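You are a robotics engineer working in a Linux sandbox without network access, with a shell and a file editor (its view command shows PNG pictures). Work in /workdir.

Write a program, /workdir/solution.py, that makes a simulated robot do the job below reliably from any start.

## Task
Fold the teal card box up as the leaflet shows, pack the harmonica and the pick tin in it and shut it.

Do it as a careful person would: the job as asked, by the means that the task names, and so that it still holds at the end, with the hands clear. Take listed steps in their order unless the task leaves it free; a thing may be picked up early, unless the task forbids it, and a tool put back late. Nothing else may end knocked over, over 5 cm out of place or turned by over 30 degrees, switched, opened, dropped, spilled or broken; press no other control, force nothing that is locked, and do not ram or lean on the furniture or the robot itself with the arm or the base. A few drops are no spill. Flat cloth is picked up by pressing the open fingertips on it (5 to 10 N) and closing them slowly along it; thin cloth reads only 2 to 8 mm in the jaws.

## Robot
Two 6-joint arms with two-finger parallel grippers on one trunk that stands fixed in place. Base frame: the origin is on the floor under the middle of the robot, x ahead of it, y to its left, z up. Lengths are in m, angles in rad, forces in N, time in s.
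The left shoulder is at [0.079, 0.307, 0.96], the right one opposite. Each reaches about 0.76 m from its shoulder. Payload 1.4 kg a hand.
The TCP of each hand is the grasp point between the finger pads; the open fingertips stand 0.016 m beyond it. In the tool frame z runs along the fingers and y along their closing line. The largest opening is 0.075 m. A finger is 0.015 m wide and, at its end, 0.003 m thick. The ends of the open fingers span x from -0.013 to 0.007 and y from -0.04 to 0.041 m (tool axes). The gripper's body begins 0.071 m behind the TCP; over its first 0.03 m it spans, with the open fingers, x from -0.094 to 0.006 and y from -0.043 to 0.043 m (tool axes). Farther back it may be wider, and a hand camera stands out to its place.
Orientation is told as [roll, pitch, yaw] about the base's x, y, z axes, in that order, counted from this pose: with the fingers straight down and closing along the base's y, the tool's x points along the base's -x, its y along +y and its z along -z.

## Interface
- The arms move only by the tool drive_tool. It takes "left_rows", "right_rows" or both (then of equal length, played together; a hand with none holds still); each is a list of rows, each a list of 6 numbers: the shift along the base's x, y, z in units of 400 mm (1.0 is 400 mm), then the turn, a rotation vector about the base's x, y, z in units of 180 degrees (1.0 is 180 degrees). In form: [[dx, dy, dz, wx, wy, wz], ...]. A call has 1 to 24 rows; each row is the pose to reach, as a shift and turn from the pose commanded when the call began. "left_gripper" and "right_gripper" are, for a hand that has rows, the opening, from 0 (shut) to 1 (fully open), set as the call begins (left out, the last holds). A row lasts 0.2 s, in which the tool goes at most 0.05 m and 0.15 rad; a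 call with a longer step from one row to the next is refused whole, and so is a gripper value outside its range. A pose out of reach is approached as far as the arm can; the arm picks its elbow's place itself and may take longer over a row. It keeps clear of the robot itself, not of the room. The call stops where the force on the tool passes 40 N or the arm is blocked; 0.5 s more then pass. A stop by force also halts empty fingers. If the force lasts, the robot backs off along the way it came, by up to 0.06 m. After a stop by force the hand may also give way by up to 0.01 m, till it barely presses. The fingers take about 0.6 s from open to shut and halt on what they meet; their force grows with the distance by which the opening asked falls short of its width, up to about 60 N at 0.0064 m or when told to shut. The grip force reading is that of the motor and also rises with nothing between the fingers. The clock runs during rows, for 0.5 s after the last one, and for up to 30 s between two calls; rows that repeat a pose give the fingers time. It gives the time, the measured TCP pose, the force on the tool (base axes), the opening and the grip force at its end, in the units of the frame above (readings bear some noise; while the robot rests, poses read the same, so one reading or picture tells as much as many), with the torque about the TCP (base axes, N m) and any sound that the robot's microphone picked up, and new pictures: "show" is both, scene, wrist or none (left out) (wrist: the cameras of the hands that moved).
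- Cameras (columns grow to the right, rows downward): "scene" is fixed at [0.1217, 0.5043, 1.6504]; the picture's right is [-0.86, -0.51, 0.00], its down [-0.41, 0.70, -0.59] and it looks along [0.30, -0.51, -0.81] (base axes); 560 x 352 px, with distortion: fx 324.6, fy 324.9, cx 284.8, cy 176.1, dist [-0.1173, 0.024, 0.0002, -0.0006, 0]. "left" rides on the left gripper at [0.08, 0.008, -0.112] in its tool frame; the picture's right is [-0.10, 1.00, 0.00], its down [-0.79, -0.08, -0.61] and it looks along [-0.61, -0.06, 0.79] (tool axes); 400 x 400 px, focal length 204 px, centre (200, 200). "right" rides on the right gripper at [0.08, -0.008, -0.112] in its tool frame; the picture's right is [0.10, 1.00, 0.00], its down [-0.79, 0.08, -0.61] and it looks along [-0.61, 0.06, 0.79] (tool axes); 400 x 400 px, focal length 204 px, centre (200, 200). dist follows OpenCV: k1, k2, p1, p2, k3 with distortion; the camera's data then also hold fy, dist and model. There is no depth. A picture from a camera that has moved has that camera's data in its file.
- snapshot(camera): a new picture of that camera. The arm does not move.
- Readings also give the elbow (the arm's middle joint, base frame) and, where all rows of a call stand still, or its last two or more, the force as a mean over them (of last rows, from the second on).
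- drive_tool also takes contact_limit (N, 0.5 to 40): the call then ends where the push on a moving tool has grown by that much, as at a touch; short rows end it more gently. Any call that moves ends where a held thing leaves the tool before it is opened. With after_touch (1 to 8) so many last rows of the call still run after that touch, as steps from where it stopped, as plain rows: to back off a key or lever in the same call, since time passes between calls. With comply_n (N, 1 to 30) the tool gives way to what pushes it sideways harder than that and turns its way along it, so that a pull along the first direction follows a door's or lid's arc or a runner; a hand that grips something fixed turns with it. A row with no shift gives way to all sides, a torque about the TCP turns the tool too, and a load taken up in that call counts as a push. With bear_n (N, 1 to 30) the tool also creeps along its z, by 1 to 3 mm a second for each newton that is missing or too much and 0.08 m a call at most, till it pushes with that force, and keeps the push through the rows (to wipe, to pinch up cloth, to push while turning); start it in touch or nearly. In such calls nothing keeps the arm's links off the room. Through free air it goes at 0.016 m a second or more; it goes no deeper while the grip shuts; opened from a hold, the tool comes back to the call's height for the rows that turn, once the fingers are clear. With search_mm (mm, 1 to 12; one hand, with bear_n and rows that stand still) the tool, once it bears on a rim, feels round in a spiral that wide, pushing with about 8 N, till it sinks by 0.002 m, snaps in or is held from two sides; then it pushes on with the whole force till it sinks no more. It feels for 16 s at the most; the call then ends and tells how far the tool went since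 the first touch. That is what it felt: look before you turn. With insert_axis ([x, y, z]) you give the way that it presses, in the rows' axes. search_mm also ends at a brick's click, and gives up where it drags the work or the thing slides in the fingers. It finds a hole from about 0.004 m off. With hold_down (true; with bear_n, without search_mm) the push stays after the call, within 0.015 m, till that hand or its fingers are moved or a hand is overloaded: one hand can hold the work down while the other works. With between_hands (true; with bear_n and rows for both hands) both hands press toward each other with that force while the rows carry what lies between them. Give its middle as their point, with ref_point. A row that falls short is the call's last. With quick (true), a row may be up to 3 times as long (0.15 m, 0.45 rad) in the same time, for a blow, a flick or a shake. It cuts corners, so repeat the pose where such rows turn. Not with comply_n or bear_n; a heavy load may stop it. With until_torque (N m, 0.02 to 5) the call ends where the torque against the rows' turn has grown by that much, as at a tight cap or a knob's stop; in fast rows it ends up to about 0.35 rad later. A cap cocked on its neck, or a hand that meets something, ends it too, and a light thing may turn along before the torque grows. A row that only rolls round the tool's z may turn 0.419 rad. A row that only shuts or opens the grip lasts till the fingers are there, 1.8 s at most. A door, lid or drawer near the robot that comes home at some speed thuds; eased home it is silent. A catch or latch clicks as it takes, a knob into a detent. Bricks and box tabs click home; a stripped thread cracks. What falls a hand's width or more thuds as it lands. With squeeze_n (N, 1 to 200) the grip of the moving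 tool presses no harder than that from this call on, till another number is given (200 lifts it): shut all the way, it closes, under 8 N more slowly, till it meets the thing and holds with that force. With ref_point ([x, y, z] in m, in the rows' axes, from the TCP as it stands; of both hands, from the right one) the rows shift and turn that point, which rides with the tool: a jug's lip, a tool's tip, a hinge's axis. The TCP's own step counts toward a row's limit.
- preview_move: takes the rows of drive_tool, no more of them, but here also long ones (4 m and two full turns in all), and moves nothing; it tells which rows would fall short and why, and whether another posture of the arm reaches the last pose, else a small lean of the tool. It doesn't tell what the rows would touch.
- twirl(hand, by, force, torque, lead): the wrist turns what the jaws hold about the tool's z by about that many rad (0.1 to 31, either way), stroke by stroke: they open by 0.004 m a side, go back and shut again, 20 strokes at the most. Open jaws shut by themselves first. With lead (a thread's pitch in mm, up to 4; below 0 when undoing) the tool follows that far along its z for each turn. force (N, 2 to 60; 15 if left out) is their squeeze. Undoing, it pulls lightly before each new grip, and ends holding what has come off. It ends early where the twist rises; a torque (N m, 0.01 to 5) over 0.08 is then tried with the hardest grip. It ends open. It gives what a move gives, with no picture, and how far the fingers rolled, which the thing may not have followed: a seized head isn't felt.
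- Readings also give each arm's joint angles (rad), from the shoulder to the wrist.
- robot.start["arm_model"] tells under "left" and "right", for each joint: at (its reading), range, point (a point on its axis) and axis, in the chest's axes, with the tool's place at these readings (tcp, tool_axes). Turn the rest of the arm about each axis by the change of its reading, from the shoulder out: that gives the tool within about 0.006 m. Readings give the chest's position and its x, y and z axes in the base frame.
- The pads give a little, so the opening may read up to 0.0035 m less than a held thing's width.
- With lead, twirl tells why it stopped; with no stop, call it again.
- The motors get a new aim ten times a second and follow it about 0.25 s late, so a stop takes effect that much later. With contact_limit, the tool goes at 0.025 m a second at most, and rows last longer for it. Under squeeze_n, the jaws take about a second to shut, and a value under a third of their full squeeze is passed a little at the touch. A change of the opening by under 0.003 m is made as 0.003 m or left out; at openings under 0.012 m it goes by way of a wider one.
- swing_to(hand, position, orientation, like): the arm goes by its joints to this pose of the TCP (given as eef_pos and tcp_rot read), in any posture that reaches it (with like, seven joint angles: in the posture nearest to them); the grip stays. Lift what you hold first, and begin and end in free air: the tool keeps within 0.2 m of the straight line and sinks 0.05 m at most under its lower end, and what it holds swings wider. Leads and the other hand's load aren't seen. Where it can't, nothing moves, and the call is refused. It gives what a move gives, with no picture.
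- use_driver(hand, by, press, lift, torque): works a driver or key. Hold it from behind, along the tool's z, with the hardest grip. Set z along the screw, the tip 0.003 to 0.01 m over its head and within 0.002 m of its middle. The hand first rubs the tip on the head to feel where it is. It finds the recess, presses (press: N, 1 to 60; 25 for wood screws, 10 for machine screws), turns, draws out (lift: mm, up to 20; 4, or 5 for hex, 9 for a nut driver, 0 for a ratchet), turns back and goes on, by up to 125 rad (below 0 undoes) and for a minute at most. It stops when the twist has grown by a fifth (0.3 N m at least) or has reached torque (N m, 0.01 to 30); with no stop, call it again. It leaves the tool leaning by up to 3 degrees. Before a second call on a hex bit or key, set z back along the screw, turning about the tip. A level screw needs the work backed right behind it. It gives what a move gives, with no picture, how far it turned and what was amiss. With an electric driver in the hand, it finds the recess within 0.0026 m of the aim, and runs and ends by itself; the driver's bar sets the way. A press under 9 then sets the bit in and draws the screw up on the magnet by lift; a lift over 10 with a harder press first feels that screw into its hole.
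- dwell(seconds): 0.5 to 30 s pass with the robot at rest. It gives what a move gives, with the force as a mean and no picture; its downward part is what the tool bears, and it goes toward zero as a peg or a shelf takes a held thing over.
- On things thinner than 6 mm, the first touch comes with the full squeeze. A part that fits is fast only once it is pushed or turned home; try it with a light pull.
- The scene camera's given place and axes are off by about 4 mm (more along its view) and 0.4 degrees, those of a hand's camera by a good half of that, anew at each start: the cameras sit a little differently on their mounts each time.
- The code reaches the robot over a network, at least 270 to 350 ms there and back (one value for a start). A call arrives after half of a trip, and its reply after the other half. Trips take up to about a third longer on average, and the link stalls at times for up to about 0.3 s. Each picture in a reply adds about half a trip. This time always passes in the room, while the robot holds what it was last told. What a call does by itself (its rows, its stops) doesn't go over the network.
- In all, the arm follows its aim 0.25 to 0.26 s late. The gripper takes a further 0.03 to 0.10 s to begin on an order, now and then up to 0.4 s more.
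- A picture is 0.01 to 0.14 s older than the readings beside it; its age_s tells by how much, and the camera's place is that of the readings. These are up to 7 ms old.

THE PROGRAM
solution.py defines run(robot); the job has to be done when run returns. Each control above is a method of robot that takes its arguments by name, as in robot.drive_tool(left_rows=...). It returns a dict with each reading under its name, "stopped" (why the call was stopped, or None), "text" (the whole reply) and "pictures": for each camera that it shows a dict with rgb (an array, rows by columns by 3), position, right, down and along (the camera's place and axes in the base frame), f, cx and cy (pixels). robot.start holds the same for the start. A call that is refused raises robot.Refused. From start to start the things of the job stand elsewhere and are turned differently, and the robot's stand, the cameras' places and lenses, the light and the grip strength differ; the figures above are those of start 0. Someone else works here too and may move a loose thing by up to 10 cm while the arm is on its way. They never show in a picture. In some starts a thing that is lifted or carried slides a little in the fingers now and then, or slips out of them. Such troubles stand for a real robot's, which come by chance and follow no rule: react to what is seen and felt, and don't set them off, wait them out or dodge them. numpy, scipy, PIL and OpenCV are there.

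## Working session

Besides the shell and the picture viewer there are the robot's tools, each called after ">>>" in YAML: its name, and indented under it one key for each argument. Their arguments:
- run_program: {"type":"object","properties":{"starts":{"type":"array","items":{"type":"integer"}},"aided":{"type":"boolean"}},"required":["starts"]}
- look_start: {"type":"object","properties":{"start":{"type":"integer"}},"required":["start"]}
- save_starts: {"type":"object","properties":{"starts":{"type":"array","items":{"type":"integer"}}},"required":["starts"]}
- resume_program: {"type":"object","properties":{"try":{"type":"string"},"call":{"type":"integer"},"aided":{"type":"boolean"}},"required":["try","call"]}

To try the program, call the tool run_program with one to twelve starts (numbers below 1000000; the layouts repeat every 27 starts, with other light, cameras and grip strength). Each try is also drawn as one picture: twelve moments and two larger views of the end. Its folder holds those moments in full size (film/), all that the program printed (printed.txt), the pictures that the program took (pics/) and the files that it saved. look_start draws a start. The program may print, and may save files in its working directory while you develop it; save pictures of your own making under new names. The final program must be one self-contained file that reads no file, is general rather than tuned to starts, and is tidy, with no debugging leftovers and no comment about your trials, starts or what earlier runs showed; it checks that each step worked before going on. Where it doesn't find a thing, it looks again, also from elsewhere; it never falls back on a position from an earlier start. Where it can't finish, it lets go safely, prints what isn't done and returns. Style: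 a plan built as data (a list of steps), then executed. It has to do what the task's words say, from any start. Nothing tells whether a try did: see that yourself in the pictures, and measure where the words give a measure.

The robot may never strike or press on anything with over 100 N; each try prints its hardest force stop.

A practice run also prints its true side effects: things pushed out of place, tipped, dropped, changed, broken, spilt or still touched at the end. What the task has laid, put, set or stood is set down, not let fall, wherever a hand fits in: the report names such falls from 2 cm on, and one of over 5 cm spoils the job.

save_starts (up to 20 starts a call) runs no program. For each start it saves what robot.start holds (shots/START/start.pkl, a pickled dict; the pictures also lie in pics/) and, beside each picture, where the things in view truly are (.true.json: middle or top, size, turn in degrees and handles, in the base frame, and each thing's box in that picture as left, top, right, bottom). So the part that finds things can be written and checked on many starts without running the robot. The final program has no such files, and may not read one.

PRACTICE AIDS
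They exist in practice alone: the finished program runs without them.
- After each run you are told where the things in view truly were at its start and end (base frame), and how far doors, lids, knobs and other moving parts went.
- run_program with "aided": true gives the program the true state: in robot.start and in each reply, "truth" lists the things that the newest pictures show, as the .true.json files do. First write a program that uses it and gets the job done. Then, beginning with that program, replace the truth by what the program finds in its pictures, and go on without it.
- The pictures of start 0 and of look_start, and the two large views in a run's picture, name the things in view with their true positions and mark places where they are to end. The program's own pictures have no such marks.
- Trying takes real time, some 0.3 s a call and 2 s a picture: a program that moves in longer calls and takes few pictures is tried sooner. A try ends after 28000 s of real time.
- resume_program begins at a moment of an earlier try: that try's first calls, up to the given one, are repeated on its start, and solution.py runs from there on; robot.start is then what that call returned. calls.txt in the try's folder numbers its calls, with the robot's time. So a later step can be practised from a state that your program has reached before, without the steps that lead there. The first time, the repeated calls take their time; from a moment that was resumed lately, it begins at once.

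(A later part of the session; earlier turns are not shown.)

```bash
cd /workdir/v; cat p5_steps.py
```

```text
# ---------------------------------------------------------------- laying the blank in place

WORK_PLACE = vec([0.412, 0, -np.pi / 2])  # while the walls are folded
LID_PLACE = vec([0.365, 0, -np.pi / 2])  # while the lid's edges are folded and the box is packed
SHUT_PLACE = vec([0.385, -0.02, 0])  # while the lid is shut
PRESS_SPOTS = [vec([side * x, y, 0]) / 1000 for side in (-1, 1)
               for x, y in ((111, -82), (110, 80), (99, 164), (55, -135), (45, 226))]


def find_blank(job):
    views = job.survey()
    job.box = search(views, flat_blank(0.45, 0, 0), 0.25, range(0, 360, 4))
    names = job.calibrate(views + job.calibration_views())
    if min(map(names.count, HANDS)) < 4:
        job.box = None


def on_blank(place, point):
    return on_table(place) + turn([0, 0, place[2]]) @ point


def next_place(place, share=1):
    """Where one stroke, or a share of it, takes the blank on its way to the work place."""
    middle = on_blank(place, BLANK_MIDDLE)
    middle = middle + (on_blank(WORK_PLACE, BLANK_MIDDLE) - middle) * share
    yaw = place[2] + np.clip(wrap(WORK_PLACE[2] - place[2], 2 * np.pi), -0.75, 0.75) * share
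    return np.r_[(middle - turn([0, 0, yaw]) @ BLANK_MIDDLE)[:2], yaw]


def to_shoulder(hand, point):
    return vec([0.06, -0.3 * SIDE[hand]]) - point[:2]


def heading_of(direction):
    return np.degrees(np.arctan2(direction[1], direction[0]))


def reaching(hand, point, force=NO_FORCE):
    """A fingertip pose that comes easily to an arm."""
    toward = to_shoulder(hand, point)
    lean = np.interp(norm(toward), (0.35, 0.58), (15, 33))
    return Pose(point, leaning(toward, lean) @ level_tool(heading_of(toward)), force)


def plan_stroke(place):
    """The two fingertips' tracks for the longest stroke that both arms can make."""
    for share in (1.2, 1, 0.8, 0.6, 0.4, 0.25):
        places = [next_place(place, share * k / 4) for k in range(5)]
        tracks = [vec([on_blank(p, spot) for p in places]) for spot in PRESS_SPOTS]
        usable = {hand: [track for track in tracks if track[:, 0].min() > 0.305 and norm(track[-1] - track[0]) < 0.15
                         and max(norm(to_shoulder(hand, point)) for point in track) < 0.575] for hand in HANDS}
        pairs = [(left, right) for left in usable['left'] for right in usable['right']
                 if (left - right)[:, 1].min() > 0.11 and norm(left - right).min() > 0.17]
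        if pairs:
            return dict(zip(HANDS, max(pairs, key=lambda pair: (pair[0] - pair[1])[:, 1].min())))
    raise Hitch('the blank is out of reach')


def slide_blank(job):
    """Slides the blank toward the work place under two fingertips pressed on its small panels."""
    tracks, press = plan_stroke(job.box[:3]), vec([0, 0, -5])
    for hand, track in tracks.items():
        tracks[hand] = track - unit(track[1] - track[0]) * min(0.008, 0.1 * norm(track[-1] - track[0]))
    job.move({hand: [reaching(hand, track[0] + [0, 0, z]) for z in (0.06, 0.01)] for hand, track in tracks.items()},
             dict.fromkeys(HANDS, 0), step=0.045)
    job.move({hand: [reaching(hand, track[0]), reaching(hand, track[0], press)]
              + [reaching(hand, b, press + 2.5 * unit(b - a)) for a, b in zip(track, track[1:])]
              for hand, track in tracks.items()}, step=0.015)
    job.aim = {hand: job.aim[hand]._replace(point=job.true_pose(hand).point) for hand in HANDS}
    before, after = [vec(points) for points in ([tracks[hand][0] for hand in HANDS], [job.aim[hand].point for hand in HANDS])]
    job.move({hand: job.risen(hand, 0.05) for hand in HANDS})
    change = 0.8 * wrap(heading_of(after[0] - after[1]) - heading_of(before[0] - before[1]))
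    centre = before.mean(0) + 0.8 * (after - before).mean(0) + rot_z(change) @ (on_table(job.box) - before.mean(0))
    job.box[:3] = centre[0], centre[1], job.box[2] + np.radians(change)
    job.look()


def lies_at(job, place, shift=0.014, degrees=5):
    return norm(job.box[:2] - place[:2]) < shift and abs(wrap(np.degrees(job.box[2] - place[2]))) < degrees


# ---------------------------------------------------------------- the walls

def pressing(job, x, y, force, rot):
    """The way down onto the flat card, to hold it there."""
    return [job.at(x, y, z, rot) for z in (75, 14, 0)] + [job.at(x, y, 0, rot, (0, 0, -force))]


def fold_side(job, hand):
    """Pries a side's edge off the table, gets under it and folds it well over, as card springs back."""
    side, other, panel = SIDE[hand], OTHER[hand], hand + ' side'
    finger, start = fingertip(-side * 0.5), job.angle(hand + ' side')

    def at(x, z, lean, outward=0, upward=0):
        return job.at(side * x, 0, z, tool(hand, lean, 90), (side * outward, 0, upward), finger)

    def arc(angle, radius, lean, along=0, inward=0):
        c, s = cos_sin(angle)
        return at(86.5 + radius * c, radius * s, lean, -inward * c - along * s, along * c - inward * s)

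    job.move({other: pressing(job, -side * 20, 0, 17, tool(other, 25, 80)), hand: [at(150, 70, 12), at(148, 25, 12)]},
             {other: 0, hand: 0.5})
    if start < 9:
        job.go(hand, at(147, 8, 8), at(146, 0, 8), at(146, 0, 8, 0, -7), step=0.02)
        job.go(hand, at(132, 0, 8, -13, -7), step=0.012)
        job.go(hand, arc(5, 45, 8, 3, 13), arc(15, 45, 8, 4.5, 13), arc(28, 45, 8, 5.5, 13), step=0.025)
        for lift in (7, 8.5, 10):
            if job.tip(hand, finger)[2] < 22:
                job.go(hand, arc(28, 45, 8, lift, 13))
        job.go(hand, arc(25, 47, 8), at(150, 30, 15))
    job.go(hand, at(149, 10, 25), at(148, 0, 25), at(146, 0, 25, 0, -3), at(130, 0, 25, -4, -2), step=0.015)
    job.go(hand, arc(15, 44, 25, 2.5, 4), arc(30, 44, 35, 2.5, 2), arc(50, 43, 40, 2.5), step=0.02)
    end = 145 if start < 60 else min(160, 152 + (82 - start) / 3)
    job.go(hand, *[arc(angle, radius, 40, 2.5) for angle, radius in ((70, 41), (90, 39), (110, 38), (130, 38), (end, 38))])
    job.press_on(hand, arc(end, 38, 40), unit(arc(end, 38, 40, 1).force))
    job.grip({hand: 0.5}, hold=8)
    job.go(hand, arc(125, 40, 40), arc(95, 40, 40), arc(70, 43, 40), at(130, 45, 35), at(135, 85, 25))
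    job.go(other, *job.risen(other))
    job.expect({panel: 83})
    job.look([panel])


def fold_ear(job, hand, ear):
    """Takes an ear between the fingers and swings it well past square."""
    side, end = SIDE[hand], -1 if 'front' in ear else 1
    hinge, start = 86.5 + 22 / np.tan(np.radians(job.angle(hand + ' side'))), job.angle(ear)

    def at(angle, z=22, hand_angle=None):
        c, s = cos_sin(angle)
        hand_angle = angle if hand_angle is None else hand_angle
        lean = np.interp(hand_angle, (20, 60), (0, 20)) if end < 0 else np.interp(hand_angle, (100, 150), (24, 0))
        rot = rot_z(side * end * hand_angle) @ rot_x(end * lean) @ tool(hand, roll=90 - 90 * end)
        return job.at(side * (hinge - 36 * s), end * (53.3 + 36 * c), z, rot)

    first = max(start, 22) if end < 0 else start
    job.go(hand, at(start, 80, first), at(start, 22, first), grip=0.6)
    job.go(hand, at(first), grip=0.07, hold=2)
    job.go(hand, *[at(angle) for angle in np.linspace(first, 150, 7)[1:]])
    job.grip({hand: 0}, hold=10)
    job.go(hand, *[at(angle) for angle in np.linspace(150, 92, 4)[1:]], grip=0.15)
    job.go(hand, at(92, 80), grip=0.4)
    job.expect({ear: 85})


def open_ears(job, hand):
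    return [ear for ear in (hand + ' front ear', hand + ' back ear') if job.angle(ear) < 76]


def fold_ears(job, hand):
    other, ears = OTHER[hand], open_ears(job, hand)
    job.go(other, *pressing(job, SIDE[other] * 50, 0, 14, tool(other, 18, 90)), grip=0)
    for ear in ears:
        fold_ear(job, hand, ear)
    job.go(other, *job.risen(other))
    job.look(ears)


def tilt_box(job, wall, grasp, angles, slide, place):
    """Holds the box by both sides and tilts it over a wall, so that the table folds that wall up."""
    y, depth, lean = grasp

    def on_side(hand, radius):
        angle = job.angle(hand + ' side')
        c, s = cos_sin(angle)
        rot = rot_y(SIDE[hand] * (90 - angle)) @ rot_x(lean) @ tool(hand)
        return job.at(SIDE[hand] * (86.5 + radius * c), y, radius * s, rot)

    job.move({hand: [on_side(hand, 90), on_side(hand, depth)] for hand in HANDS}, dict.fromkeys(HANDS, 0.4))
    job.grip(dict.fromkeys(HANDS, 0), hold=4)
    held, axes = dict(job.aim), job.axes()
    crease = on_blank(job.box, vec([*PANELS[wall].crease, 0]) / 1000)

    def tilted(hand, angle):
        change = turn(axes[:, 0] * np.radians(angle) * -PANELS[wall].axis[0])
        shift = axes @ [0, -slide * min(1, 1.5 * angle / angles[-1]), 5] / 1000
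        return Pose(crease + shift + change @ (held[hand].point - crease), change @ held[hand].rot)

    job.move({hand: [tilted(hand, angle) for angle in angles] for hand in HANDS}, hold=8, carrying=True)
    back = {hand: [tilted(hand, angle) for angle in angles[-3:0:-1]] for hand in HANDS}
    job.box[:3] = place
    job.move({hand: back[hand] + [on_side(hand, depth + 4), on_side(hand, depth)] for hand in HANDS}, carrying=True)
    job.grip(dict.fromkeys(HANDS, 0.4))
    job.move({hand: [on_side(hand, 90)] for hand in HANDS})


def start_front_wall(job):
    tilt_box(job, 'front wall', (-8, 14, -8), (5, 15, 25, 35, 45, 52), 0, WORK_PLACE)
    job.expect({'front wall': 24})
    job.look(['front wall'])


def roll_front_wall(job):
    """Raises the front wall, rolls its top and the inner wall over the ears, and clicks the tabs home."""
    x, rot = 16, tool('right', 42, 88, 90)

    def arc(angle, radius, force=0, spot=TIP):
        c, s = cos_sin(angle)
        return job.at(x, -56.5 - radius * c, radius * s, rot, (0, force * s, force * c), spot)

    def inside(y, z, tilt, lean, opening, force=0):
        return job.at(x, y, z, rot_x(tilt) @ tool('right', lean, 90, 90), (0, 0, -force), fingertip(-opening))

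    job.move({'left': pressing(job, -26, 20, 18, tool('left', 24, 100, 58)),
              'right': [job.at(90, -150, 115, rot), job.at(x, -168, 75, rot), job.at(x, -166, 16, rot)]},
             dict.fromkeys(HANDS, 0))
    job.go('right', arc(14, 98, 2), arc(30, 92, 3), arc(50, 86, 2), arc(70, 88, 1), arc(80, 90, 1), step=0.025)
    job.go('right', arc(78, 92, spot=fingertip(-0.72)), grip=0.72)
    job.go('right', inside(-85, 78, 24, 30, 0.72))
    job.go('right', *[inside(y, z, 24, 30, 0.72) for y, z in ((-60, 80), (-42, 82), (-28, 81), (-20, 73), (-15, 62))],
           inside(-15, 52, 18, 30, 0.72, 2), inside(-16, 45, 0, 28, 0.72, 7), step=0.01, hold=2)
    job.go('left', *job.risen('left', 0.07), job.at(-130, -30, 110, tool('left', 35, 90)))
    for opening, y, z, force in ((0.6, -18, 30, 8), (0.5, -22, 22, 8), (0.42, -27, 17, 7), (0.28, -37, 12, 5),
                                 (0.18, -44, 12, 3)):
        job.go('right', inside(y, z, 0, 24, opening, force), grip=opening, hold=2)
    y, rot, clicks = job.tip('right')[1], tool('left', 35, 90), job.clicks
    job.go('left', job.at(-75, y, 70, rot), job.at(-62, y, 50, rot), job.at(-62, y, 48, rot, (0, 0, -10)), hold=2)
    job.go('left', job.at(-62, y, 48, rot, (0, 0, -20)), hold=2)
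    job.grip({'right': 0.8})
    job.move({hand: job.risen(hand, 0.09) for hand in HANDS})
    job.expect(dict.fromkeys(FRONT + SIDES, 90))
    job.look(FRONT)


def start_back_wall(job):
    tilt_box(job, 'back wall', (25, 20, 53), (7, 16, 26, 36, 46, 56, 66), 45, LID_PLACE)
    job.expect({'back wall': 26})
    job.look(['back wall'])


FRONT = ['front wall', 'wall top', 'inner wall']
SIDES = ['left side', 'right side']


# ---------------------------------------------------------------- the lid

def behind(slope, radius, above=0):
    """Y and Z of a point on, or above, the back wall and lid as they lie open at a slope."""
    c, s = cos_sin(slope)
    return 56.7 + radius * c - above * s, radius * s + above * c


def fold_wing(job, hand):
    """One hand presses the lid on the table while the other sweeps its wing flat."""
    side, other, slope = SIDE[hand], OTHER[hand], job.angle('back wall')
    wing, y = hand + ' lid wing', 168

    def on_lid(angle, above=0, force=0):
        lid_y, lid_z = behind(angle, 85)
        return job.at(side * 5, lid_y, lid_z + 1 + above, tool(other, 27, 55), (0, 0, -force))

    def at(x, y, z, lean, force=NO_FORCE):
        return job.at(side * x, y, z, tool(hand, lean, 78), force)

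    def arc(angle, radius, lean, force=0):
        c, s = cos_sin(angle)
        return at(82 + radius * c, y, radius * s + 2, lean, (-side * force * s, 0, force * c))

    job.go(hand, at(170, y, 100, 45), at(150, y, 45, 45), at(108, y, 5, 45), grip=0, step=0.04)
    job.go(other, on_lid(slope, 80), on_lid(slope, 5), on_lid(slope / 2, 0, 2), on_lid(0, 0, 5), on_lid(0, 0, 17), grip=0)
    job.go(hand, *[arc(angle, 30, lean, force) for angle, lean, force in (
        (30, 45, 4), (60, 42, 4), (90, 38, 4), (115, 35, 4), (135, 35, 5), (155, 35, 7), (176, 35, 12))],
        step=0.02, hold=2)
    job.go(hand, *[arc(angle, 33, 35) for angle in (165, 140, 110, 80)], at(110, y, 60, 35), at(135, y - 20, 120, 35))
    job.go(other, on_lid(0), on_lid(slope / 2), on_lid(slope, 5), on_lid(slope, 90))
    job.expect({wing: 95})
    job.look([wing, 'back wall'])


def take_front_wall(job, hand, x, lean):
    rot = tool(hand, lean, 90, 90)
    job.go(hand, job.at(SIDE[hand] * x, -53.2, 95, rot), job.at(SIDE[hand] * x, -53.2, 26, rot), grip=0.45)
    job.grip({hand: 0}, hold=4)


def leave_front_wall(job, hand):
    job.go(hand, job.aim[hand]._replace(force=NO_FORCE))
    job.grip({hand: 0.45})
    job.go(hand, *job.risen(hand, 0.095))


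def fold_flap(job):
    """Raises the lid by its flap, and turns the flap down between the fingers."""
    slope, rot = job.angle('back wall'), tool('left', 35, 90, 90)

    def hook(angle, force, below=22, beyond=0, opening=0.8):
        (y, z), (c, s) = behind(angle, 188), cos_sin(angle)
        return job.at(-30, y + beyond, z - below, rot_x(np.interp(angle, (45, 80), (10, 0))) @ rot,
                      (0, -force * s, force * c), fingertip(opening))

    def bent(angle, fold, depth=16):
        c, s = cos_sin(fold)
        return job.at(-30, *behind(angle, 150 + depth * c, depth * s), rot_x(angle - 90 + fold) @ rot)

    job.go('left', job.at(-150, 60, 170, tool('left', 35, 85, 45)), step=0.045)
    take_front_wall(job, 'right', 50, 44)
    job.go('right', job.aim['right']._replace(force=vec([0, 0, -3])))
    job.go('left', hook(slope, 0, -45, 16), hook(slope, 0, 22, 16), grip=0.8)
    job.go('left', *[hook(angle, 1) for angle in np.linspace(slope + 5, 86, 4)], step=0.02)
    for opening in (0.55, 0.3, 0):
        job.go('left', hook(86, 1, opening=opening), grip=opening)
    job.go('left', *[bent(np.interp(fold, (0, 80), (86, 55)), fold) for fold in np.linspace(0, 115, 6)], hold=6)
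    job.go('left', bent(48, 90), bent(48, 60))
    job.grip({'left': 0.3})
    job.go('left', bent(48, 60, 70), job.at(-120, 70, 190, tool('left', 25, 85, 70)))
    leave_front_wall(job, 'right')
    job.expect({'lid flap': 59, 'back wall': 40})
    job.look(['lid flap', 'back wall'])


def move_box(job, place):
    """Takes the box by its front wall and sets it down at a place."""
    job.go('right', job.aim['right']._replace(point=on_table(place[:2] + (0, -0.27), 0.15)), step=0.045)
    take_front_wall(job, 'left', 20, 22)
    start, held = job.box[:3].copy(), job.aim['left']
    way = []
    for share, lift in ((0, 0.003), (0.33, 0.003), (0.67, 0.003), (1, 0.003), (1, 0)):
        change = turn([0, 0, wrap(place[2] - start[2], 2 * np.pi) * share])
        centre = on_table(start + (place - start) * share, lift)
        way.append(Pose(centre + change @ (held.point - on_table(start)), change @ held.rot))
    job.go('left', *way, step=0.02, carrying=True)
    job.box[:3] = place
    leave_front_wall(job, 'left')
    job.go('left', *job.risen('left', 0.15))
    job.look(height=175)


def shut_lid(job):
    """The left hand brings the lid over and down while the right one tucks its flap in."""
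    x, slope, finger = 50, job.angle('back wall'), fingertip(-1.08)

    def left_rot(lean):
        return rot_x(-lean) @ tool('left', 5, 90, 90)

    def under(angle, force, gap=0):
        c, s = cos_sin(angle)
        return job.at(x, *behind(angle, 118, -gap), left_rot(np.interp(angle, (40, 60), (44, 50))),
                      (0, -force * s, force * c), finger)

    def over(gape, forward, down):
        c, s = cos_sin(gape)
        rot = left_rot(np.interp(gape, (0, 20, 45, 60), (12, 28, 47, 50)))
        return job.at(x, 56.7 - 72 * c + s, 47.3 + 72 * s + c, rot, (0, -forward, -down), finger)

    def on_flap(gape, fold, force=0, gap=2):
        (c, s), (flap_c, flap_s) = cos_sin(gape), cos_sin(fold - gape)
        return job.at(x, 56.7 - 103.2 * c - 25 * flap_c - gap * flap_s, 47.3 + 103.2 * s - 25 * flap_s + gap * flap_c,
                      right_rot, (0, force * flap_s, -force * flap_c))

    right_rot = rot_x(49) @ tool('right', roll=-90)
    job.move({'left': [job.at(x, 180, 180, left_rot(40), spot=finger)], 'right': [job.at(86.5, -40, 120, right_rot)]},
             {'left': 1, 'right': 0})
    job.go('right', job.at(86.5, -14, 60, right_rot), job.at(86.5, -14, 48, right_rot),
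           job.at(86.5, -14, 48, right_rot, (1, 0, -14)))
    job.go('left', job.at(x, 195, 100, left_rot(44), spot=finger), under(slope, 0, 14))
    job.go('left', *[under(angle, 1.5) for angle in np.linspace(slope + 5, 90, 4)], step=0.02)
    job.go('left', over(75, 4.2, 1.1), over(60, 3.7, 2.2), over(50, 3.3, 2.8), over(42, 1.9, 4.2), step=0.012, hold=2)
    job.go('right', job.at(86.5, -14, 48, right_rot), job.at(88, -26, 58, right_rot), job.at(100, -85, 85, right_rot),
           job.at(x, -85, 120, right_rot), on_flap(43, 59, gap=14))
    for gape, fold, push, forward, down in ((40, 72, 3, 1, 3.5), (35, 88, 4.5, 0.5, 3.5), (29, 102, 5, 0, 4),
                                            (22, 105, 5, 0, 5), (16, 103, 4.5, 0, 6)):
        job.move({'left': [over(gape, push * cos_sin(fold - gape)[1] + forward, down)],
                  'right': [on_flap(gape, fold, push)]}, step=0.015)
    job.move({'left': [over(10, 0, 5)], 'right': [job.at(x, -75, 66, right_rot)]}, step=0.015)
    job.press_on('left', over(0, 0, 0), vec([0, 0, -1]), most=12)
    job.go('left', over(0, 0, 0), job.at(x, -10, 60, left_rot(12), spot=finger), step=0.01)
    job.move({hand: job.risen(hand, 0.12) for hand in HANDS})
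    job.expect({'back wall': 90, 'lid': 90, 'lid flap': 88, 'left lid wing': 91, 'right lid wing': 91})
    job.look(['lid', 'back wall', 'lid flap'])


# ---------------------------------------------------------------- the harmonica and the pick tin

# size in m; in_box: X and Y of its place in the box, and the heading of the hand that lays it there
Kind = namedtuple('Kind', 'hand length width height in_box')
KINDS = {'harmonica': Kind('left', 0.1, 0.027, 0.02, (-23, 13, -155)),
         'pick tin': Kind('right', 0.05, 0.05, 0.019, (45, -6, -40))}
Thing = namedtuple('Thing', 'xy heading')


def footprint(name, thing):
    """Points along a thing's middle line; it covers half its width around them."""
    kind = KINDS[name]
    return thing.xy + np.outer(np.linspace(-0.5, 0.5, 5) * (kind.length - kind.width), cos_sin(thing.heading))


def clearance(job, name, thing):
    """How far a thing lies from the blank's whole course and from where the hands will work."""
    places = [job.box[:3]]
    for _ in range(5):
        places += [next_place(places[-1], share) for share in (0.25, 0.5, 0.75, 1)]
    points = footprint(name, thing)
    course = np.concatenate([(EDGE[::4] @ turn([0, 0, place[2]]).T)[:, :2] + place[:2] for place in places])
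    return min(norm(course - points[:, None]).min(), abs(points[:, 1]).min() - 0.19) - KINDS[name].width / 2


def grasp_for(job, name, thing):
    """The most upright hand pose that takes a thing across its width: rot, heading and lean."""
    kind, options = KINDS[name], []
    toward = to_shoulder(kind.hand, thing.xy)
    headings = thing.heading + vec([0, 180]) if kind.length > kind.width else heading_of(toward) + vec([0, 45, -45])
    for heading in headings:
        for lean in range(0, 50, 5):
            rot = leaning(toward, lean) @ level_tool(heading)
            joints, miss = job.arm[kind.hand].solve(Pose(on_table(thing.xy, 0.004), rot))
            options.append((miss * 2e4 + lean + 100 * abs(rot[2, 1]) + 3 * abs(joints[5]), rot, heading, lean))
            if miss < 1e-4:
                break
    return min(options, key=lambda option: option[0])[1:]


def take(job, name):
    """Grasps a thing, looking at it once more from close by; tells the hand's heading."""
    kind = KINDS[name]
    hand, opening = kind.hand, min(1, (kind.width + 0.028) / MAX_OPENING)
    for _ in range(4):
        thing = job.things[name]
        rot, heading, _ = grasp_for(job, name, thing)
        job.go(hand, Pose(on_table(thing.xy, 0.13), rot), Pose(on_table(thing.xy, 0.075), rot), grip=opening, step=0.045)
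        job.find(name, near=thing)
        if norm(job.things[name].xy - thing.xy) < 0.02 and abs(wrap(job.things[name].heading - thing.heading, 180)) < 15:
            break
    thing = job.things[name]
    rot, heading, _ = grasp_for(job, name, thing)
    height = 0.003 + abs(rot[2, 1]) * opening * MAX_OPENING / 2
    job.go(hand, *[Pose(on_table(thing.xy, z), rot) for z in (0.045, 0.025, 0.012, height)], step=0.02)
    job.grip({hand: 0}, hold=4)
    if abs(job.width(hand) - kind.width + 0.001) > 0.005:
        raise Hitch('the fingers missed the ' + name)
    return heading


def carry(job, name, xy, heading, lift, floor=0):
    """Takes a thing over to a place, no higher than need be, and sets it down there."""
    kind = KINDS[name]
    hand, taken_at = kind.hand, take(job, name)
    grasp, thing = job.true_pose(hand), job.things[name]
    along = vec([*cos_sin(taken_at), 0])
    foot = on_table(grasp.point + along * (along @ (on_table(thing.xy) - grasp.point)))
    spot = TIP + (foot - grasp.point) @ grasp.rot
    rot = rot_z(heading - taken_at) @ turn(along * np.arcsin(grasp.rot[2, 1])) @ job.aim[hand].rot
    job.go(hand, Pose(foot + [0, 0, lift], job.aim[hand].rot, spot=spot), carrying=True)
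    middle = Pose((foot + on_table(xy)) / 2 + [0, 0, lift], rot_z(-wrap(heading - taken_at - 0) / 2) @ rot, spot=spot)
    job.go(hand, middle, Pose(on_table(xy, lift), rot, spot=spot), carrying=True)
    if job.width(hand) < kind.width - 0.006:
        raise Hitch(f'the {name} slipped out')
    job.go(hand, Pose(on_table(xy, floor + 0.008), rot, spot=spot), Pose(on_table(xy, floor), rot, vec([0, 0, -1.5]), spot),
           step=0.012, carrying=True)
    job.grip({hand: (kind.width + 0.008) / MAX_OPENING})
    job.go(hand, *job.risen(hand, 0.09))
    job.things[name] = Thing(vec(xy), heading)


def set_aside(job, name):
    """Lays a thing beside the work place, out of the blank's way."""
    y = -SIDE[KINDS[name].hand]
    spots = [Thing(vec([x, y * far]), 180) for x in (0.4, 0.44) for far in (0.25, 0.28, 0.31, 0.34)]
    spot = max(spots, key=lambda s: min(clearance(job, name, s), 0.05) - 0.05 * norm(s.xy - job.things[name].xy))
    carry(job, name, spot.xy, spot.heading, 0.012)
    job.find(name, near=spot)


def pack(job, name):
    if grasp_for(job, name, job.things[name])[2] > 15:
        set_aside(job, name)
    x, y, heading = KINDS[name].in_box
    carry(job, name, on_blank(job.box, vec([x, y, 0]) / 1000)[:2], heading + np.degrees(job.box[2]), 0.06, THICKNESS)
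    job.find(name, near=job.things[name])
    job.look()


def is_packed(job, name):
    x, y, _ = vec([job.in_box(on_table(point)) for point in footprint(name, job.things[name])]).T
    half = KINDS[name].width * 500
    return abs(x).max() + half < 80 and y.min() - half > -44 and y.max() + half < 56


def find_things(job):
    for name in KINDS:
        job.find(name)
```

```bash
cd /workdir; v/mk "use_truth=True,item_truth=True,tries=2"; ls v; tail -2 solution.py
```

```text
L
dev.py
mk
off.py
p1_arms.py
p2_card.py
p3_sight.py
p4_job.py
p5_steps.py
p6_plan.py
t1.py
def print(*a): say('PRINT',*a); builtins.print(*a)
CFG.update(use_truth=True,item_truth=True,tries=2)
```

>>> run_program:
  starts: [3]
  aided: true

```text
start 3: the program crashed; ended at 0 s after 0 calls; force stops 0; side effects: none; picture: runs/061_start3/film.png
truly, at the start (base frame, m): teal card box middle [0.485, -0.059, 0.751], turned -90.0 degrees; harmonica middle [0.492, 0.273, 0.76], turned 141.0 degrees; teal card box inside top [0.487, -0.059, 0.753], turned -90.0 degrees; pick tin middle [0.522, -0.254, 0.759], turned -83.0 degrees; teal card box right front ear middle [0.402, -0.168, 0.751], turned to -0.0 degrees (shut 90.0, open 0.0); red plug middle [0.612, -0.483, 0.757], turned 90.0 degrees; red plug middle [0.612, -0.441, 0.757], turned 90.0 degrees; green plug middle [0.612, -0.524, 0.757], turned 90.0 degrees; green plug middle [0.612, -0.566, 0.757], turned 90.0 degrees
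truly, at the end (base frame, m): teal card box middle [0.485, -0.059, 0.751], turned -90.0 degrees; harmonica middle [0.492, 0.273, 0.76], turned 141.0 degrees; teal card box inside top [0.487, -0.059, 0.753], turned -90.0 degrees; pick tin middle [0.522, -0.254, 0.759], turned -83.0 degrees; teal card box right front ear middle [0.402, -0.168, 0.751], turned to -0.0 degrees (shut 90.0, open 0.0); red plug middle [0.612, -0.483, 0.757], turned 90.0 degrees; red plug middle [0.612, -0.441, 0.757], turned 90.0 degrees; green plug middle [0.612, -0.524, 0.757], turned 90.0 degrees; green plug middle [0.612, -0.566, 0.757], turned 90.0 degrees
truly, parts that move: teal card box right front ear turns from 90 (shut) to 0 (open) degrees: -0 at the start, -0 to -0 on the way, -0 at the end
Traceback (most recent call last):
  File "solution.py", line 1406, in run
    if not carry_out(job,step._replace(act=act,tries=min(step.tries,CFG.get('tries',99)) if step.tries<9 else step.tries)): say('FAILED',step.name); print('FAILED',step.name); job.let_go(); break
           ~~~~~~~~~^^^^^^^^^^^^^^^^^^^^^^^^^^^^^^^^^^^^^^^^^^^^^^^^^^^^^^^^^^^^^^^^^^^^^^^^^^^^^^^^^^^^^^^^^^^^^^^^^^^^^^
  File "solution.py", line 1268, in carry_out
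    step.act(job)
    ~~~~~~~~^^^^^
  File "solution.py", line 1405, in act
    def act(job,act=act): dump(job,index); say(f'== [{N[0]}] {step.name} (real {time.time()-t0:.0f}s)'); act(job)
                                           ~~~^^^^^^^^^^^^^^^^^^^^^^^^^^^^^^^^^^^^^^^^^^^^^^^^^^^^^^^^^
  File "solution.py", line 1292, in say
    def say(*a): print(*a,file=_log,flush=True)
                 ~~~~~^^^^^^^^^^^^^^^^^^^^^^^^^
TypeError: print() got an unexpected keyword argument 'file'

During handling of the above exception, another exception occurred:

Traceback (most recent call last):
  File "solution.py", line 1409, in run
    except Exception: say(traceback.format_exc()); raise
                      ~~~^^^^^^^^^^^^^^^^^^^^^^^^
  File "solution.py", line 1292, in say
    def say(*a): print(*a,file=_log,flush=True)
                 ~~~~~^^^^^^^^^^^^^^^^^^^^^^^^^
TypeError: print() got an unexpected keyword argument 'file'

During handling of the above exception, another exception occurred:

Traceback (most recent call last):
  File "solution.py", line 1410, in run
    finally: pickle.dump(REC,open('rec.pkl','wb')); say(f'real {time.time()-t0:.0f}s')
                                                    ~~~^^^^^^^^^^^^^^^^^^^^^^^^^^^^^^^
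  File "solution.py", line 1292, in say
    def say(*a): print(*a,file=_log,flush=True)
                 ~~~~~^^^^^^^^^^^^^^^^^^^^^^^^^
TypeError: print() got an unexpected keyword argument 'file'
```

```bash
cd /workdir; sed -i 's/^def say(\*a): print(\*a,file=_log,flush=True)/import builtins\ndef say(*a): builtins.print(*a,file=_log,flush=True)/' v/dev.py; v/mk "use_truth=True,item_truth=True,tries=2"
```

```text
(no output)
```

>>> run_program:
  starts: [3]
  aided: true

```text
start 3: the program ran to its end; ended at 355 s after 184 calls; force stops 0; side effects: none; picture: runs/062_start3/film.png
truly, at the start (base frame, m): teal card box middle [0.485, -0.059, 0.751], turned -90.0 degrees; harmonica middle [0.492, 0.273, 0.76], turned 141.0 degrees; teal card box inside top [0.487, -0.059, 0.753], turned -90.0 degrees; pick tin middle [0.522, -0.254, 0.759], turned -83.0 degrees; teal card box right front ear middle [0.402, -0.168, 0.751], turned to -0.0 degrees (shut 90.0, open 0.0); red plug middle [0.612, -0.483, 0.757], turned 90.0 degrees; red plug middle [0.612, -0.441, 0.757], turned 90.0 degrees; green plug middle [0.612, -0.524, 0.757], turned 90.0 degrees; green plug middle [0.612, -0.566, 0.757], turned 90.0 degrees
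truly, at the end (base frame, m): teal card box middle [0.459, -0.147, 0.756], turned -124.0 degrees; harmonica middle [0.492, 0.273, 0.76], turned 141.0 degrees; teal card box inside top [0.46, -0.148, 0.757], turned -124.0 degrees; teal card box left side middle [0.506, -0.073, 0.779], turned to 86.6 degrees (shut 90.0, open 0.0); teal card box left front ear middle [0.443, -0.066, 0.777], turned to 83.1 degrees (shut 90.0, open 0.0); teal card box right lid wing middle [0.534, -0.316, 0.782], turned to 1.3 degrees (shut 90.0, open 0.0); teal card box right back ear middle [0.469, -0.23, 0.787], turned to 83.8 degrees (shut 90.0, open 0.0); teal card box left back ear middle [0.538, -0.126, 0.785], turned to 84.8 degrees (shut 90.0, open 0.0); teal card box lid middle [0.586, -0.232, 0.781], turned to -0.7 degrees (shut 90.0, open 0.0); teal card box inner wall middle [0.374, -0.091, 0.793], turned to 27.2 degrees (shut 90.0, open 0.0); teal card box lid flap middle [0.644, -0.27, 0.796], turned to 0.0 degrees (shut 90.0, open 0.0); teal card box back wall middle [0.525, -0.191, 0.765], turned to 8.5 degrees (shut 90.0, open 0.0); teal card box front wall middle [0.393, -0.103, 0.757], turned to 18.7 degrees (shut 90.0, open 0.0); teal card box wall top middle [0.373, -0.09, 0.767], turned to 54.7 degrees (shut 90.0, open 0.0); teal card box right side middle [0.408, -0.221, 0.779], turned to 81.8 degrees (shut 90.0, open 0.0); teal card box right front ear middle [0.377, -0.166, 0.779], turned to 83.6 degrees (shut 90.0, open 0.0)
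truly, parts that move: teal card box right front ear turns from 90 (shut) to 0 (open) degrees: -0 at the start, -11 to 149.8 on the way, 83.6 at the end; teal card box left front ear turns from 90 (shut) to 0 (open) degrees: -0 at the start, -26 to 148.3 on the way, 83.1 at the end; teal card box left side turns from 90 (shut) to 0 (open) degrees: -0 at the start, -0.2 to 145.5 on the way, 86.6 at the end; teal card box left back ear turns from 90 (shut) to 0 (open) degrees: 0 at the start, -26 to 149.3 on the way, 84.8 at the end; teal card box front wall turns from 90 (shut) to 0 (open) degrees: -0 at the start, -0 to 92.4 on the way, 18.7 at the end; teal card box wall top turns from 90 (shut) to 0 (open) degrees: -0 at the start, -0 to 97.8 on the way, 54.7 at the end; teal card box inner wall turns from 90 (shut) to 0 (open) degrees: -0 at the start, -0 to 54.5 on the way, 27.2 at the end; teal card box left lid wing turns from 90 (shut) to 0 (open) degrees: 0 at the start, 0 to 0.1 on the way, 0.1 at the end
roll the front wall over and lock it: stopped in row 5 (left hand): the arm was blocked (hand on something outside); the commanded pose is now the measured one
FAILED roll the front wall over and lock it
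```

```bash
cd /workdir; v/L 062 . 220
```

```text
##### /workdir/runs/062_start3
== [0] find the blank (real 0s)
#1 2s swing l 412,196,970 
#2 3s swing r 410,-197,971 
#3 5s drive l 410,199,971 drive r 410,-199,971 
#7 8s swing r 321,-341,930 
#8 10s swing l 409,-32,845 
#10 11s swing l 450,-0,824 
#12 13s swing l 450,1,811 
#14 15s swing l 411,9,857 
#16 17s swing l 409,20,816 
#18 19s swing l 400,-40,822 
#20 22s swing l 321,341,928 
#21 23s swing r 408,-68,847 
#23 25s swing r 450,-100,828 
#25 27s swing r 451,-100,814 
#27 29s swing r 410,-111,855 
#29 31s swing r 410,-119,817 
#31 33s swing r 400,-60,823 
#33 35s swing r 319,-341,927 
calibrated 16 of 16 (481,-58,269.6)  [10.6s]
   left [-0.5  0.1  1.  -0.1 -0.6  0.2] [ 1.5 -1.7 -1.1]
   right [ 0.4  0.1  0.4 -0.6  1.1  0.6] [-3.7  2.   0.7]
   err [-3.5  0.8 -0.4]
== [34] find the things to pack (real 62s)
   ITEM harmonica [0.492, 0.273, 0.76] 141.0 0 in box -331,8,10
   ITEM pick tin [0.522, -0.254, 0.759] -83.0 0 in box 196,42,9
== [36] lay the blank in place (real 72s)
#37 50s l -105,-75,14 aim -106,-76,10 f 0,0,0 w0.0 | r 116,-74,12 aim 116,-76,10 f 0,0,0 w0.0 | 
#38 54s l -170,-156,2 aim -175,-161,0 f -2,-2,-5 w0.0 | r 49,-152,3 aim 48,-159,0 f -2,-2,-5 w0.0 | 
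#39 55s l -170,-156,48 aim -170,-156,50 f 0,0,0 w0.0 | r 52,-150,49 aim 49,-152,50 f 0,0,0 w0.0 | 
#40 57s l -141,13,131 aim -140,12,130 f 0,0,0 w0.0 | r 145,9,130 aim 140,8,130 f 0,0,0 w0.0 | 
   TRUE (429,-12,268.0)   
   err (-9.9,8.3,2.7) [0.0s] 
== [42] lay the blank in place (real 87s)
#43 60s l -110,-77,11 aim -110,-79,10 f 0,0,0 w0.0 | r 113,-80,14 aim 112,-80,10 f 0,0,0 w0.0 | 
#44 63s l -118,-99,2 aim -120,-105,0 f -1,-2,-5 w0.0 | r 104,-92,2 aim 102,-97,0 f -1,-2,-5 w0.0 | 
#45 64s l -121,-100,51 aim -118,-99,50 f 0,0,0 w0.0 | r 107,-90,47 aim 104,-92,50 f 0,0,0 w0.0 | 
#46 66s l -139,5,131 aim -140,9,130 f 0,0,0 w0.0 | r 140,12,130 aim 140,11,130 f 0,0,0 w0.0 | 
   TRUE (419,-4,269.0)   
   err (-2.3,1.5,0.8) [0.0s] 
== [48] fold the left side up (real 99s)
#49 71s l -148,1,27 aim -148,0,25 f 0,0,0 w38.0 | r 23,-1,-2 aim 20,0,0 f 0,0,-17 w0.0 | 
#50 73s l -149,-2,-4 aim -146,-0,0 f 0,0,-7 w37.9 | 
#51 75s l -127,-1,-3 aim -132,0,0 f 13,0,-7 w39.0 | 
#52 77s l -119,1,16 aim -126,-0,21 f 14,0,-1 w39.1 | 
#53 78s l -111,2,30 aim -126,-0,21 f 15,-0,0 w39.0 | 
#54 80s l -155,-2,27 aim -150,-0,30 f 0,0,0 w38.0 | 
#55 82s l -120,-2,0 aim -130,0,0 f 4,0,-2 w38.1 | 
#56 84s l -115,-1,28 aim -114,0,33 f 2,-0,2 w38.2 | 
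#57 86s l -65,-2,19 aim -55,-0,22 f 1,0,-2 w38.1 | 
#58 87s l -63,-2,18 aim -55,-0,22 f 2,-0,-3 w38.1 | 
#59 88s l -63,-2,17 aim -55,-0,22 f 3,-0,-4 w38.1 | 
#60 91s l -62,-2,17 aim -55,-0,22 f 3,-0,-4 w38.1 | 
#61 93s l -137,-2,83 aim -135,0,85 f 0,0,0 w38.0 | 
#62 95s r 21,1,75 aim 20,0,80 f 0,0,0 w0.0 | 
#63 98s l -141,8,127 aim -140,8,130 f 0,0,0 w0.0 | r 137,13,127 aim 140,12,130 f 0,0,0 w0.0 | 
   TRUE (419,-8,268.0) ls=77  
   err (0.0,4.0,1.0) ls+6 [0.0s] 
== [65] fold the left side up (real 144s)
#66 103s l -149,2,29 aim -148,0,25 f 0,0,0 w38.0 | r 24,-2,-1 aim 20,0,0 f 0,0,-17 w0.0 | 
#67 106s l -123,-4,-1 aim -130,-0,0 f 4,-0,-2 w37.8 | 
#68 108s l -105,1,40 aim -114,0,33 f 2,-0,2 w38.0 | 
#69 110s l -57,-1,26 aim -52,0,17 f 1,0,-2 w37.9 | 
#70 111s l -55,-1,24 aim -52,0,17 f 3,0,-6 w37.8 | 
#71 112s l -54,-1,22 aim -52,0,17 f 4,0,-8 w37.8 | 
#72 113s l -53,-1,21 aim -52,0,17 f 4,0,-9 w37.7 | 
#73 115s l -53,-1,21 aim -52,0,17 f 4,0,-9 w37.8 | 
#74 117s l -53,-1,21 aim -52,0,17 f 4,0,-9 w37.8 | 
#75 120s l -139,-1,81 aim -135,-0,85 f 0,0,0 w38.0 | 
#76 122s r 19,-3,76 aim 20,0,80 f 0,0,0 w0.0 | 
#77 124s l -142,4,128 aim -140,5,130 f 0,0,0 w0.0 | r 137,17,127 aim 140,15,130 f 0,0,0 w0.0 | 
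   TRUE (419,-8,268.0) ls=86 lfe=-10 lbe=-10  
   err (0.0,0.0,0.0) ls-3 lfe+10 lbe+10 [0.0s] 
== [79] fold the right side up (real 176s)
#80 130s l -24,-1,-2 aim -20,-0,0 f 0,0,-17 w0.0 | r 147,2,29 aim 148,-0,25 f 0,0,0 w38.0 | 
#81 131s r 148,-1,-3 aim 146,0,0 f 0,0,-7 w37.9 | 
#82 133s r 126,-1,-2 aim 132,-0,0 f -13,-0,-7 w39.0 | 
#83 135s r 115,-1,17 aim 126,0,21 f -14,0,-1 w38.9 | 
#84 136s r 109,-1,26 aim 126,0,21 f -15,0,0 w39.0 | 
#85 138s r 152,-1,27 aim 150,0,30 f 0,0,0 w38.0 | 
#86 140s r 118,-4,1 aim 130,0,0 f -4,0,-2 w38.1 | 
#87 142s r 109,-3,34 aim 114,-0,33 f -2,0,2 w38.0 | 
#88 144s r 54,-2,22 aim 55,0,22 f -1,-0,-2 w38.0 | 
#89 147s r 54,-2,22 aim 55,0,22 f -1,-0,-2 w38.0 | 
#90 149s r 137,-3,83 aim 135,0,85 f 0,0,0 w38.0 | 
#91 151s l -22,-1,76 aim -20,-0,80 f 0,0,0 w0.0 | 
#92 154s l -138,6,130 aim -140,5,130 f 0,0,0 w0.0 | r 141,16,128 aim 140,15,130 f 0,0,0 w0.0 | 
   TRUE (419,-2,268.0) rs=13 ls=86 lfe=-10 lbe=-10  
   err (0.0,-6.0,0.0) rs+70 [0.0s] 
== [94] fold the right side up (real 215s)
#95 159s l -25,-3,-2 aim -20,-0,0 f 0,0,-17 w0.0 | r 150,1,27 aim 148,-0,25 f 0,0,0 w38.0 | 
#96 161s r 124,-2,-1 aim 130,0,0 f -4,0,-2 w38.1 | 
#97 163s r 114,-2,27 aim 114,-0,33 f -2,0,2 w38.2 | 
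#98 165s r 61,-2,23 aim 55,0,22 f -1,-0,-2 w38.1 | 
#99 166s r 61,-2,22 aim 55,0,22 f -3,-0,-4 w38.0 | 
#100 168s r 60,-2,22 aim 55,0,22 f -4,-0,-5 w38.0 | 
#101 169s r 60,-2,21 aim 55,0,22 f -4,-0,-6 w38.0 | 
#102 170s r 60,-2,21 aim 55,0,22 f -5,-0,-7 w38.0 | 
#103 173s r 59,-2,21 aim 55,0,22 f -5,-0,-7 w38.0 | 
#104 175s r 138,-1,81 aim 135,0,85 f 0,0,0 w38.0 | 
#105 177s l -21,1,78 aim -20,-0,80 f 0,0,0 w0.0 | 
#106 180s l -138,6,129 aim -140,5,130 f 0,0,0 w0.0 | r 138,15,128 aim 140,15,130 f 0,0,0 w0.0 | 
   TRUE (419,-2,268.0) rs=82 ls=86 lfe=-10 lbe=-10  
   err (0.0,0.0,0.0) [0.0s] 
== [108] fold the left ears in (real 244s)
#109 185s r 52,1,-2 aim 50,0,0 f 0,0,-14 w0.0 | 
#110 189s l -94,-88,21 aim -95,-89,22 f 0,0,0 w45.3 | 
#111 191s l -76,-87,20 aim -75,-87,22 f 0,0,0 w4.7 | 
#112 195s l -71,-27,20 aim -70,-22,22 f 0,0,0 w4.8 | 
#113 199s l -71,-27,20 aim -70,-22,22 f 0,0,0 w2.2 | 
#114 201s l -55,-52,21 aim -52,-52,22 f 0,0,0 w11.2 | 
#115 203s l -54,-52,77 aim -52,-52,80 f 0,0,0 w30.2 | 
#116 206s l -95,87,25 aim -95,89,22 f 0,0,0 w45.2 | 
#117 208s l -95,86,23 aim -95,89,22 f 0,0,0 w4.4 | 
#118 214s l -66,26,22 aim -70,22,22 f 0,0,0 w4.5 | 
#119 215s l -68,23,22 aim -70,22,22 f 0,0,0 w4.5 | 
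#120 218s l -70,22,22 aim -70,22,22 f 0,0,0 w2.1 | 
#121 221s l -49,51,20 aim -52,52,22 f 0,0,0 w11.1 | 
#122 222s l -52,49,76 aim -52,52,80 f 0,0,0 w30.1 | 
#123 224s r 49,-1,77 aim 50,0,80 f 0,0,0 w0.0 | 
#124 227s l -137,6,129 aim -140,5,130 f 0,0,0 w0.0 | r 137,14,128 aim 140,15,130 f 0,0,0 w0.0 | 
   TRUE (418,-2,268.0) rs=82 ls=85 lfe=84 lbe=85  
   err (1.0,0.0,0.0) [0.0s] 
== [126] fold the right ears in (real 297s)
#127 232s l -53,1,-2 aim -50,-0,0 f 0,0,-14 w0.0 | 
#128 236s r 87,-91,23 aim 90,-89,22 f 0,0,0 w44.6 | 
#129 238s r 75,-90,22 aim 76,-87,22 f 0,0,0 w5.3 | 
#130 242s r 69,-20,23 aim 72,-22,22 f 0,0,0 w5.5 | 
#131 246s r 67,-20,23 aim 72,-22,22 f 0,0,0 w2.1 | 
#132 248s r 55,-51,23 aim 54,-52,22 f 0,0,0 w11.1 | 
#133 250s r 55,-51,80 aim 54,-52,80 f 0,0,0 w30.1 | 
#134 253s r 91,89,23 aim 90,89,22 f 0,0,0 w45.1 | 
#135 256s r 89,89,23 aim 90,89,22 f 0,0,0 w5.1 | 
#136 261s r 65,29,23 aim 72,22,22 f 0,0,0 w5.1 | 
#137 262s r 68,27,24 aim 72,22,22 f 0,0,0 w5.1 | 
#138 266s r 69,26,23 aim 72,22,22 f 0,0,0 w2.1 | 
#139 268s r 50,53,22 aim 54,52,22 f 0,0,0 w11.1 | 
#140 270s r 53,48,77 aim 54,52,80 f 0,0,0 w30.1 | 
#141 272s l -53,-1,75 aim -50,-0,80 f 0,0,0 w0.0 | 
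#142 274s l -139,4,130 aim -140,5,130 f 0,0,0 w0.0 | r 136,15,129 aim 140,15,130 f 0,0,0 w0.0 | 
   TRUE (418,-3,268.0) rs=83 ls=86 rfe=84 lfe=84 rbe=85 lbe=79  
   err (0.0,1.0,0.0) lbe+6 [0.0s] 
== [144] start the front wall (real 347s)
#145 278s l -86,-5,16 aim -87,-8,14 f 0,0,0 w30.0 | r 90,-6,16 aim 88,-8,14 f 0,0,0 w30.0 | 
#146 281s l -86,-5,16 aim -87,-8,14 f 0,0,0 w2.1 | r 89,-7,17 aim 88,-8,14 f 0,0,0 w2.1 | 
#147 285s l -87,-38,52 aim -87,-38,52 f 0,0,0 w2.1 | r 90,-39,49 aim 88,-38,52 f 0,0,0 w2.1 | 
#148 288s l -90,-7,16 aim -87,-8,14 f 0,0,0 w2.1 | r 89,-7,18 aim 88,-8,14 f 0,0,0 w2.1 | 
#149 290s l -89,-8,15 aim -87,-8,14 f 0,0,0 w30.1 | r 89,-7,17 aim 88,-8,14 f 0,0,0 w30.1 | 
#150 292s l -94,-9,84 aim -92,-8,90 f 0,0,0 w30.1 | r 98,-8,87 aim 98,-8,89 f 0,0,0 w30.1 | 
#151 294s l -138,9,128 aim -140,10,130 f 0,0,0 w0.0 | r 139,9,127 aim 140,10,130 f 0,0,0 w0.0 | 
   TRUE (411,0,-90.0) rs=83 ls=87 rfe=84 lfe=83 rbe=85 lbe=79 fw=24  
   err (1.0,0.0,0.0) [0.0s] 
== [153] roll the front wall over and lock it (real 370s)
#154 299s l -28,20,-1 aim -26,20,0 f 0,0,-18 w0.0 | r 14,-167,16 aim 16,-166,16 f 0,0,0 w0.0 | 
#155 302s r 15,-73,91 aim 16,-72,89 f 0,1,0 w0.0 | 
#156 303s r 15,-79,90 aim 16,-76,90 f 0,0,0 w53.4 | 
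#157 305s r 18,-88,77 aim 16,-85,78 f 0,0,0 w53.5 | 
#158 309s r 18,-28,54 aim 16,-16,45 f 0,0,-7 w53.1 | 
  !! {'hands': '15@3/14'}
#159 312s l -27,19,55 aim -130,-30,110 f 0,0,0 w0.0 |  left hand out of reach, approached as far as the arm can: row 6 (row 6: the arm would meet the other arm; short by 0.011 m and 0.0 rad)
  !! {'hands': '14@0/3'}
#160 313s r 17,-29,48 aim 16,-18,30 f 0,0,-8 w45.0 |  right hand out of reach, approached as far as the arm can: row 1 (row 1: the arm would meet the other arm; short by 0.014 m and 0.07 rad)
  !! {'hands': '13@0/3'}
#161 314s r 17,-30,46 aim 16,-22,22 f 0,0,-8 w37.0 |  right hand out of reach, approached as far as the arm can: row 1 (row 1: the arm would meet the other arm; short by 0.029 m and 0.07 rad)
  !! {'hands': '14@0/3'}
#162 316s r 17,-33,42 aim 16,-27,17 f 0,0,-7 w32.0 |  right hand out of reach, approached as far as the arm can: row 1 (row 1: the arm would meet the other arm; short by 0.027 m and 0.07 rad)
  !! {'hands': '20@0/3'}
#163 317s r 17,-38,41 aim 16,-37,12 f 0,0,-5 w22.5 |  right hand out of reach, approached as far as the arm can: row 1 (row 1: the arm would meet the other arm; short by 0.047 m and 0.105 rad)
  !! {'hands': '14@0/3'}
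#164 318s r 17,-43,41 aim 16,-44,12 f 0,0,-3 w15.5 |  right hand out of reach, approached as far as the arm can: row 1 (row 1: the arm would meet the other arm; short by 0.04 m and 0.087 rad)
#165 322s l -69,-53,45 aim -62,-50,48 f 0,0,-10 w0.0 | 
#166 324s l -70,-54,44 aim -62,-50,48 f 0,0,-20 w0.0 | 
#167 326s r 23,-50,3 aim 16,-44,12 f 0,0,-3 w59.9 | 
#168 328s l -63,-49,90 aim -62,-50,90 f 0,0,0 w0.0 | r 34,-65,65 aim 16,-51,90 f 0,0,0 w59.9 | 
#169 330s l -139,12,131 aim -140,10,130 f 0,0,0 w0.0 | r 156,-7,109 aim 140,10,130 f 0,0,0 w2.2 | 
#170 331s swing l 420,140,878 
#171 332s swing r 417,-142,875 
   TRUE (510,-160,-120.0) rs=82 ls=86 rfe=84 lfe=84 rbe=84 lbe=79 fw=35 wt=34 iw=17 tilt 10 
   err (-99.0,160.0,30.0) rs+8 ls+4 fw+55 wt+56 iw+73 [0.0s] 
== [173] roll the front wall over and lock it (real 409s)
  !! {'left reach': '25@18/19 [ 0.69  1.31  0.72  0.43  1.19 -0.67]'}
#174 339s l -94,47,16 aim -26,20,0 f 0,0,-18 w0.0 | r 13,-146,44 aim 16,-166,16 f 0,0,0 w2.3 |  stopped in row 22 (left hand): the arm was blocked (hand on something outside); the commanded pose is now the measured one
  !! {'left reach': '25@0/1 [ 0.69  1.31  0.72  0.43  1.19 -0.67]'}
#175 342s l -96,64,25 aim -26,20,0 f 0,0,-18 w0.0 | r 12,-146,43 aim 16,-166,16 f 0,0,0 w2.3 |  stopped in row 5 (left hand): the arm was blocked (hand on something outside); the commanded pose is now the measured one
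PRINT roll the front wall over and lock it: stopped in row 5 (left hand): the arm was blocked (hand on something outside); the commanded pose is now the measured one
#176 343s l -92,61,19 aim -96,64,25 f 0,0,0 w0.0 | r 11,-145,43 aim 12,-146,43 f 0,0,0 w2.2 | 
#177 345s l -92,54,9 aim -96,64,25 f 0,0,0 w25.9 | r 11,-149,39 aim 12,-146,43 f 0,0,0 w28.3 | 
  !! {'left reach': '4@4/5 [ 0.62  1.11  0.72  0.4   1.35 -0.65]'}
#178 347s l -92,40,95 aim -96,64,130 f 0,0,0 w26.0 | r 12,-151,122 aim 12,-146,130 f 0,0,0 w28.3 | 
  !! {'left reach': '11@5/6 [ 0.6   0.98  0.72  1.01  1.43 -0.43]'}
#179 349s l -116,-86,98 aim -126,-61,130 f 0,0,0 w0.0 | r 111,76,126 aim 116,79,130 f 0,0,0 w0.0 | 
   TRUE (459,-147,-124.0) rs=82 ls=87 lfe=83 rbe=84 lbe=85 fw=19 wt=55 iw=27 bw=8 tilt 4 
   err (51.0,-13.0,4.0) lbe-6 fw+16 wt-20 iw-10 bw-8 [0.0s] 
FAILED roll the front wall over and lock it
PRINT FAILED roll the front wall over and lock it
  !! {'left reach': '11@0/1 [ 0.6   0.98  0.72  1.01  1.43 -0.43]'}
#182 351s l -128,-44,98 aim -139,-20,130 f 0,0,0 w0.0 | r 87,132,126 aim 93,136,130 f 0,0,0 w0.0 | 
  !! {'left reach': '11@3/4 [ 0.6   0.98  0.72  1.01  1.43 -0.43]'}
#183 353s l -128,-45,97 aim -139,-20,130 f 0,0,0 w26.0 | r 88,131,124 aim 93,136,130 f 0,0,0 w26.0 | 
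  !! {'left reach': '11@1/2 [ 0.6   0.98  0.72  1.01  1.43 -0.43]'}
#184 354s l -128,-45,97 aim -139,-20,130 f 0,0,0 w26.0 | r 89,131,124 aim 93,136,130 f 0,0,0 w26.0 | 
real 433s
```

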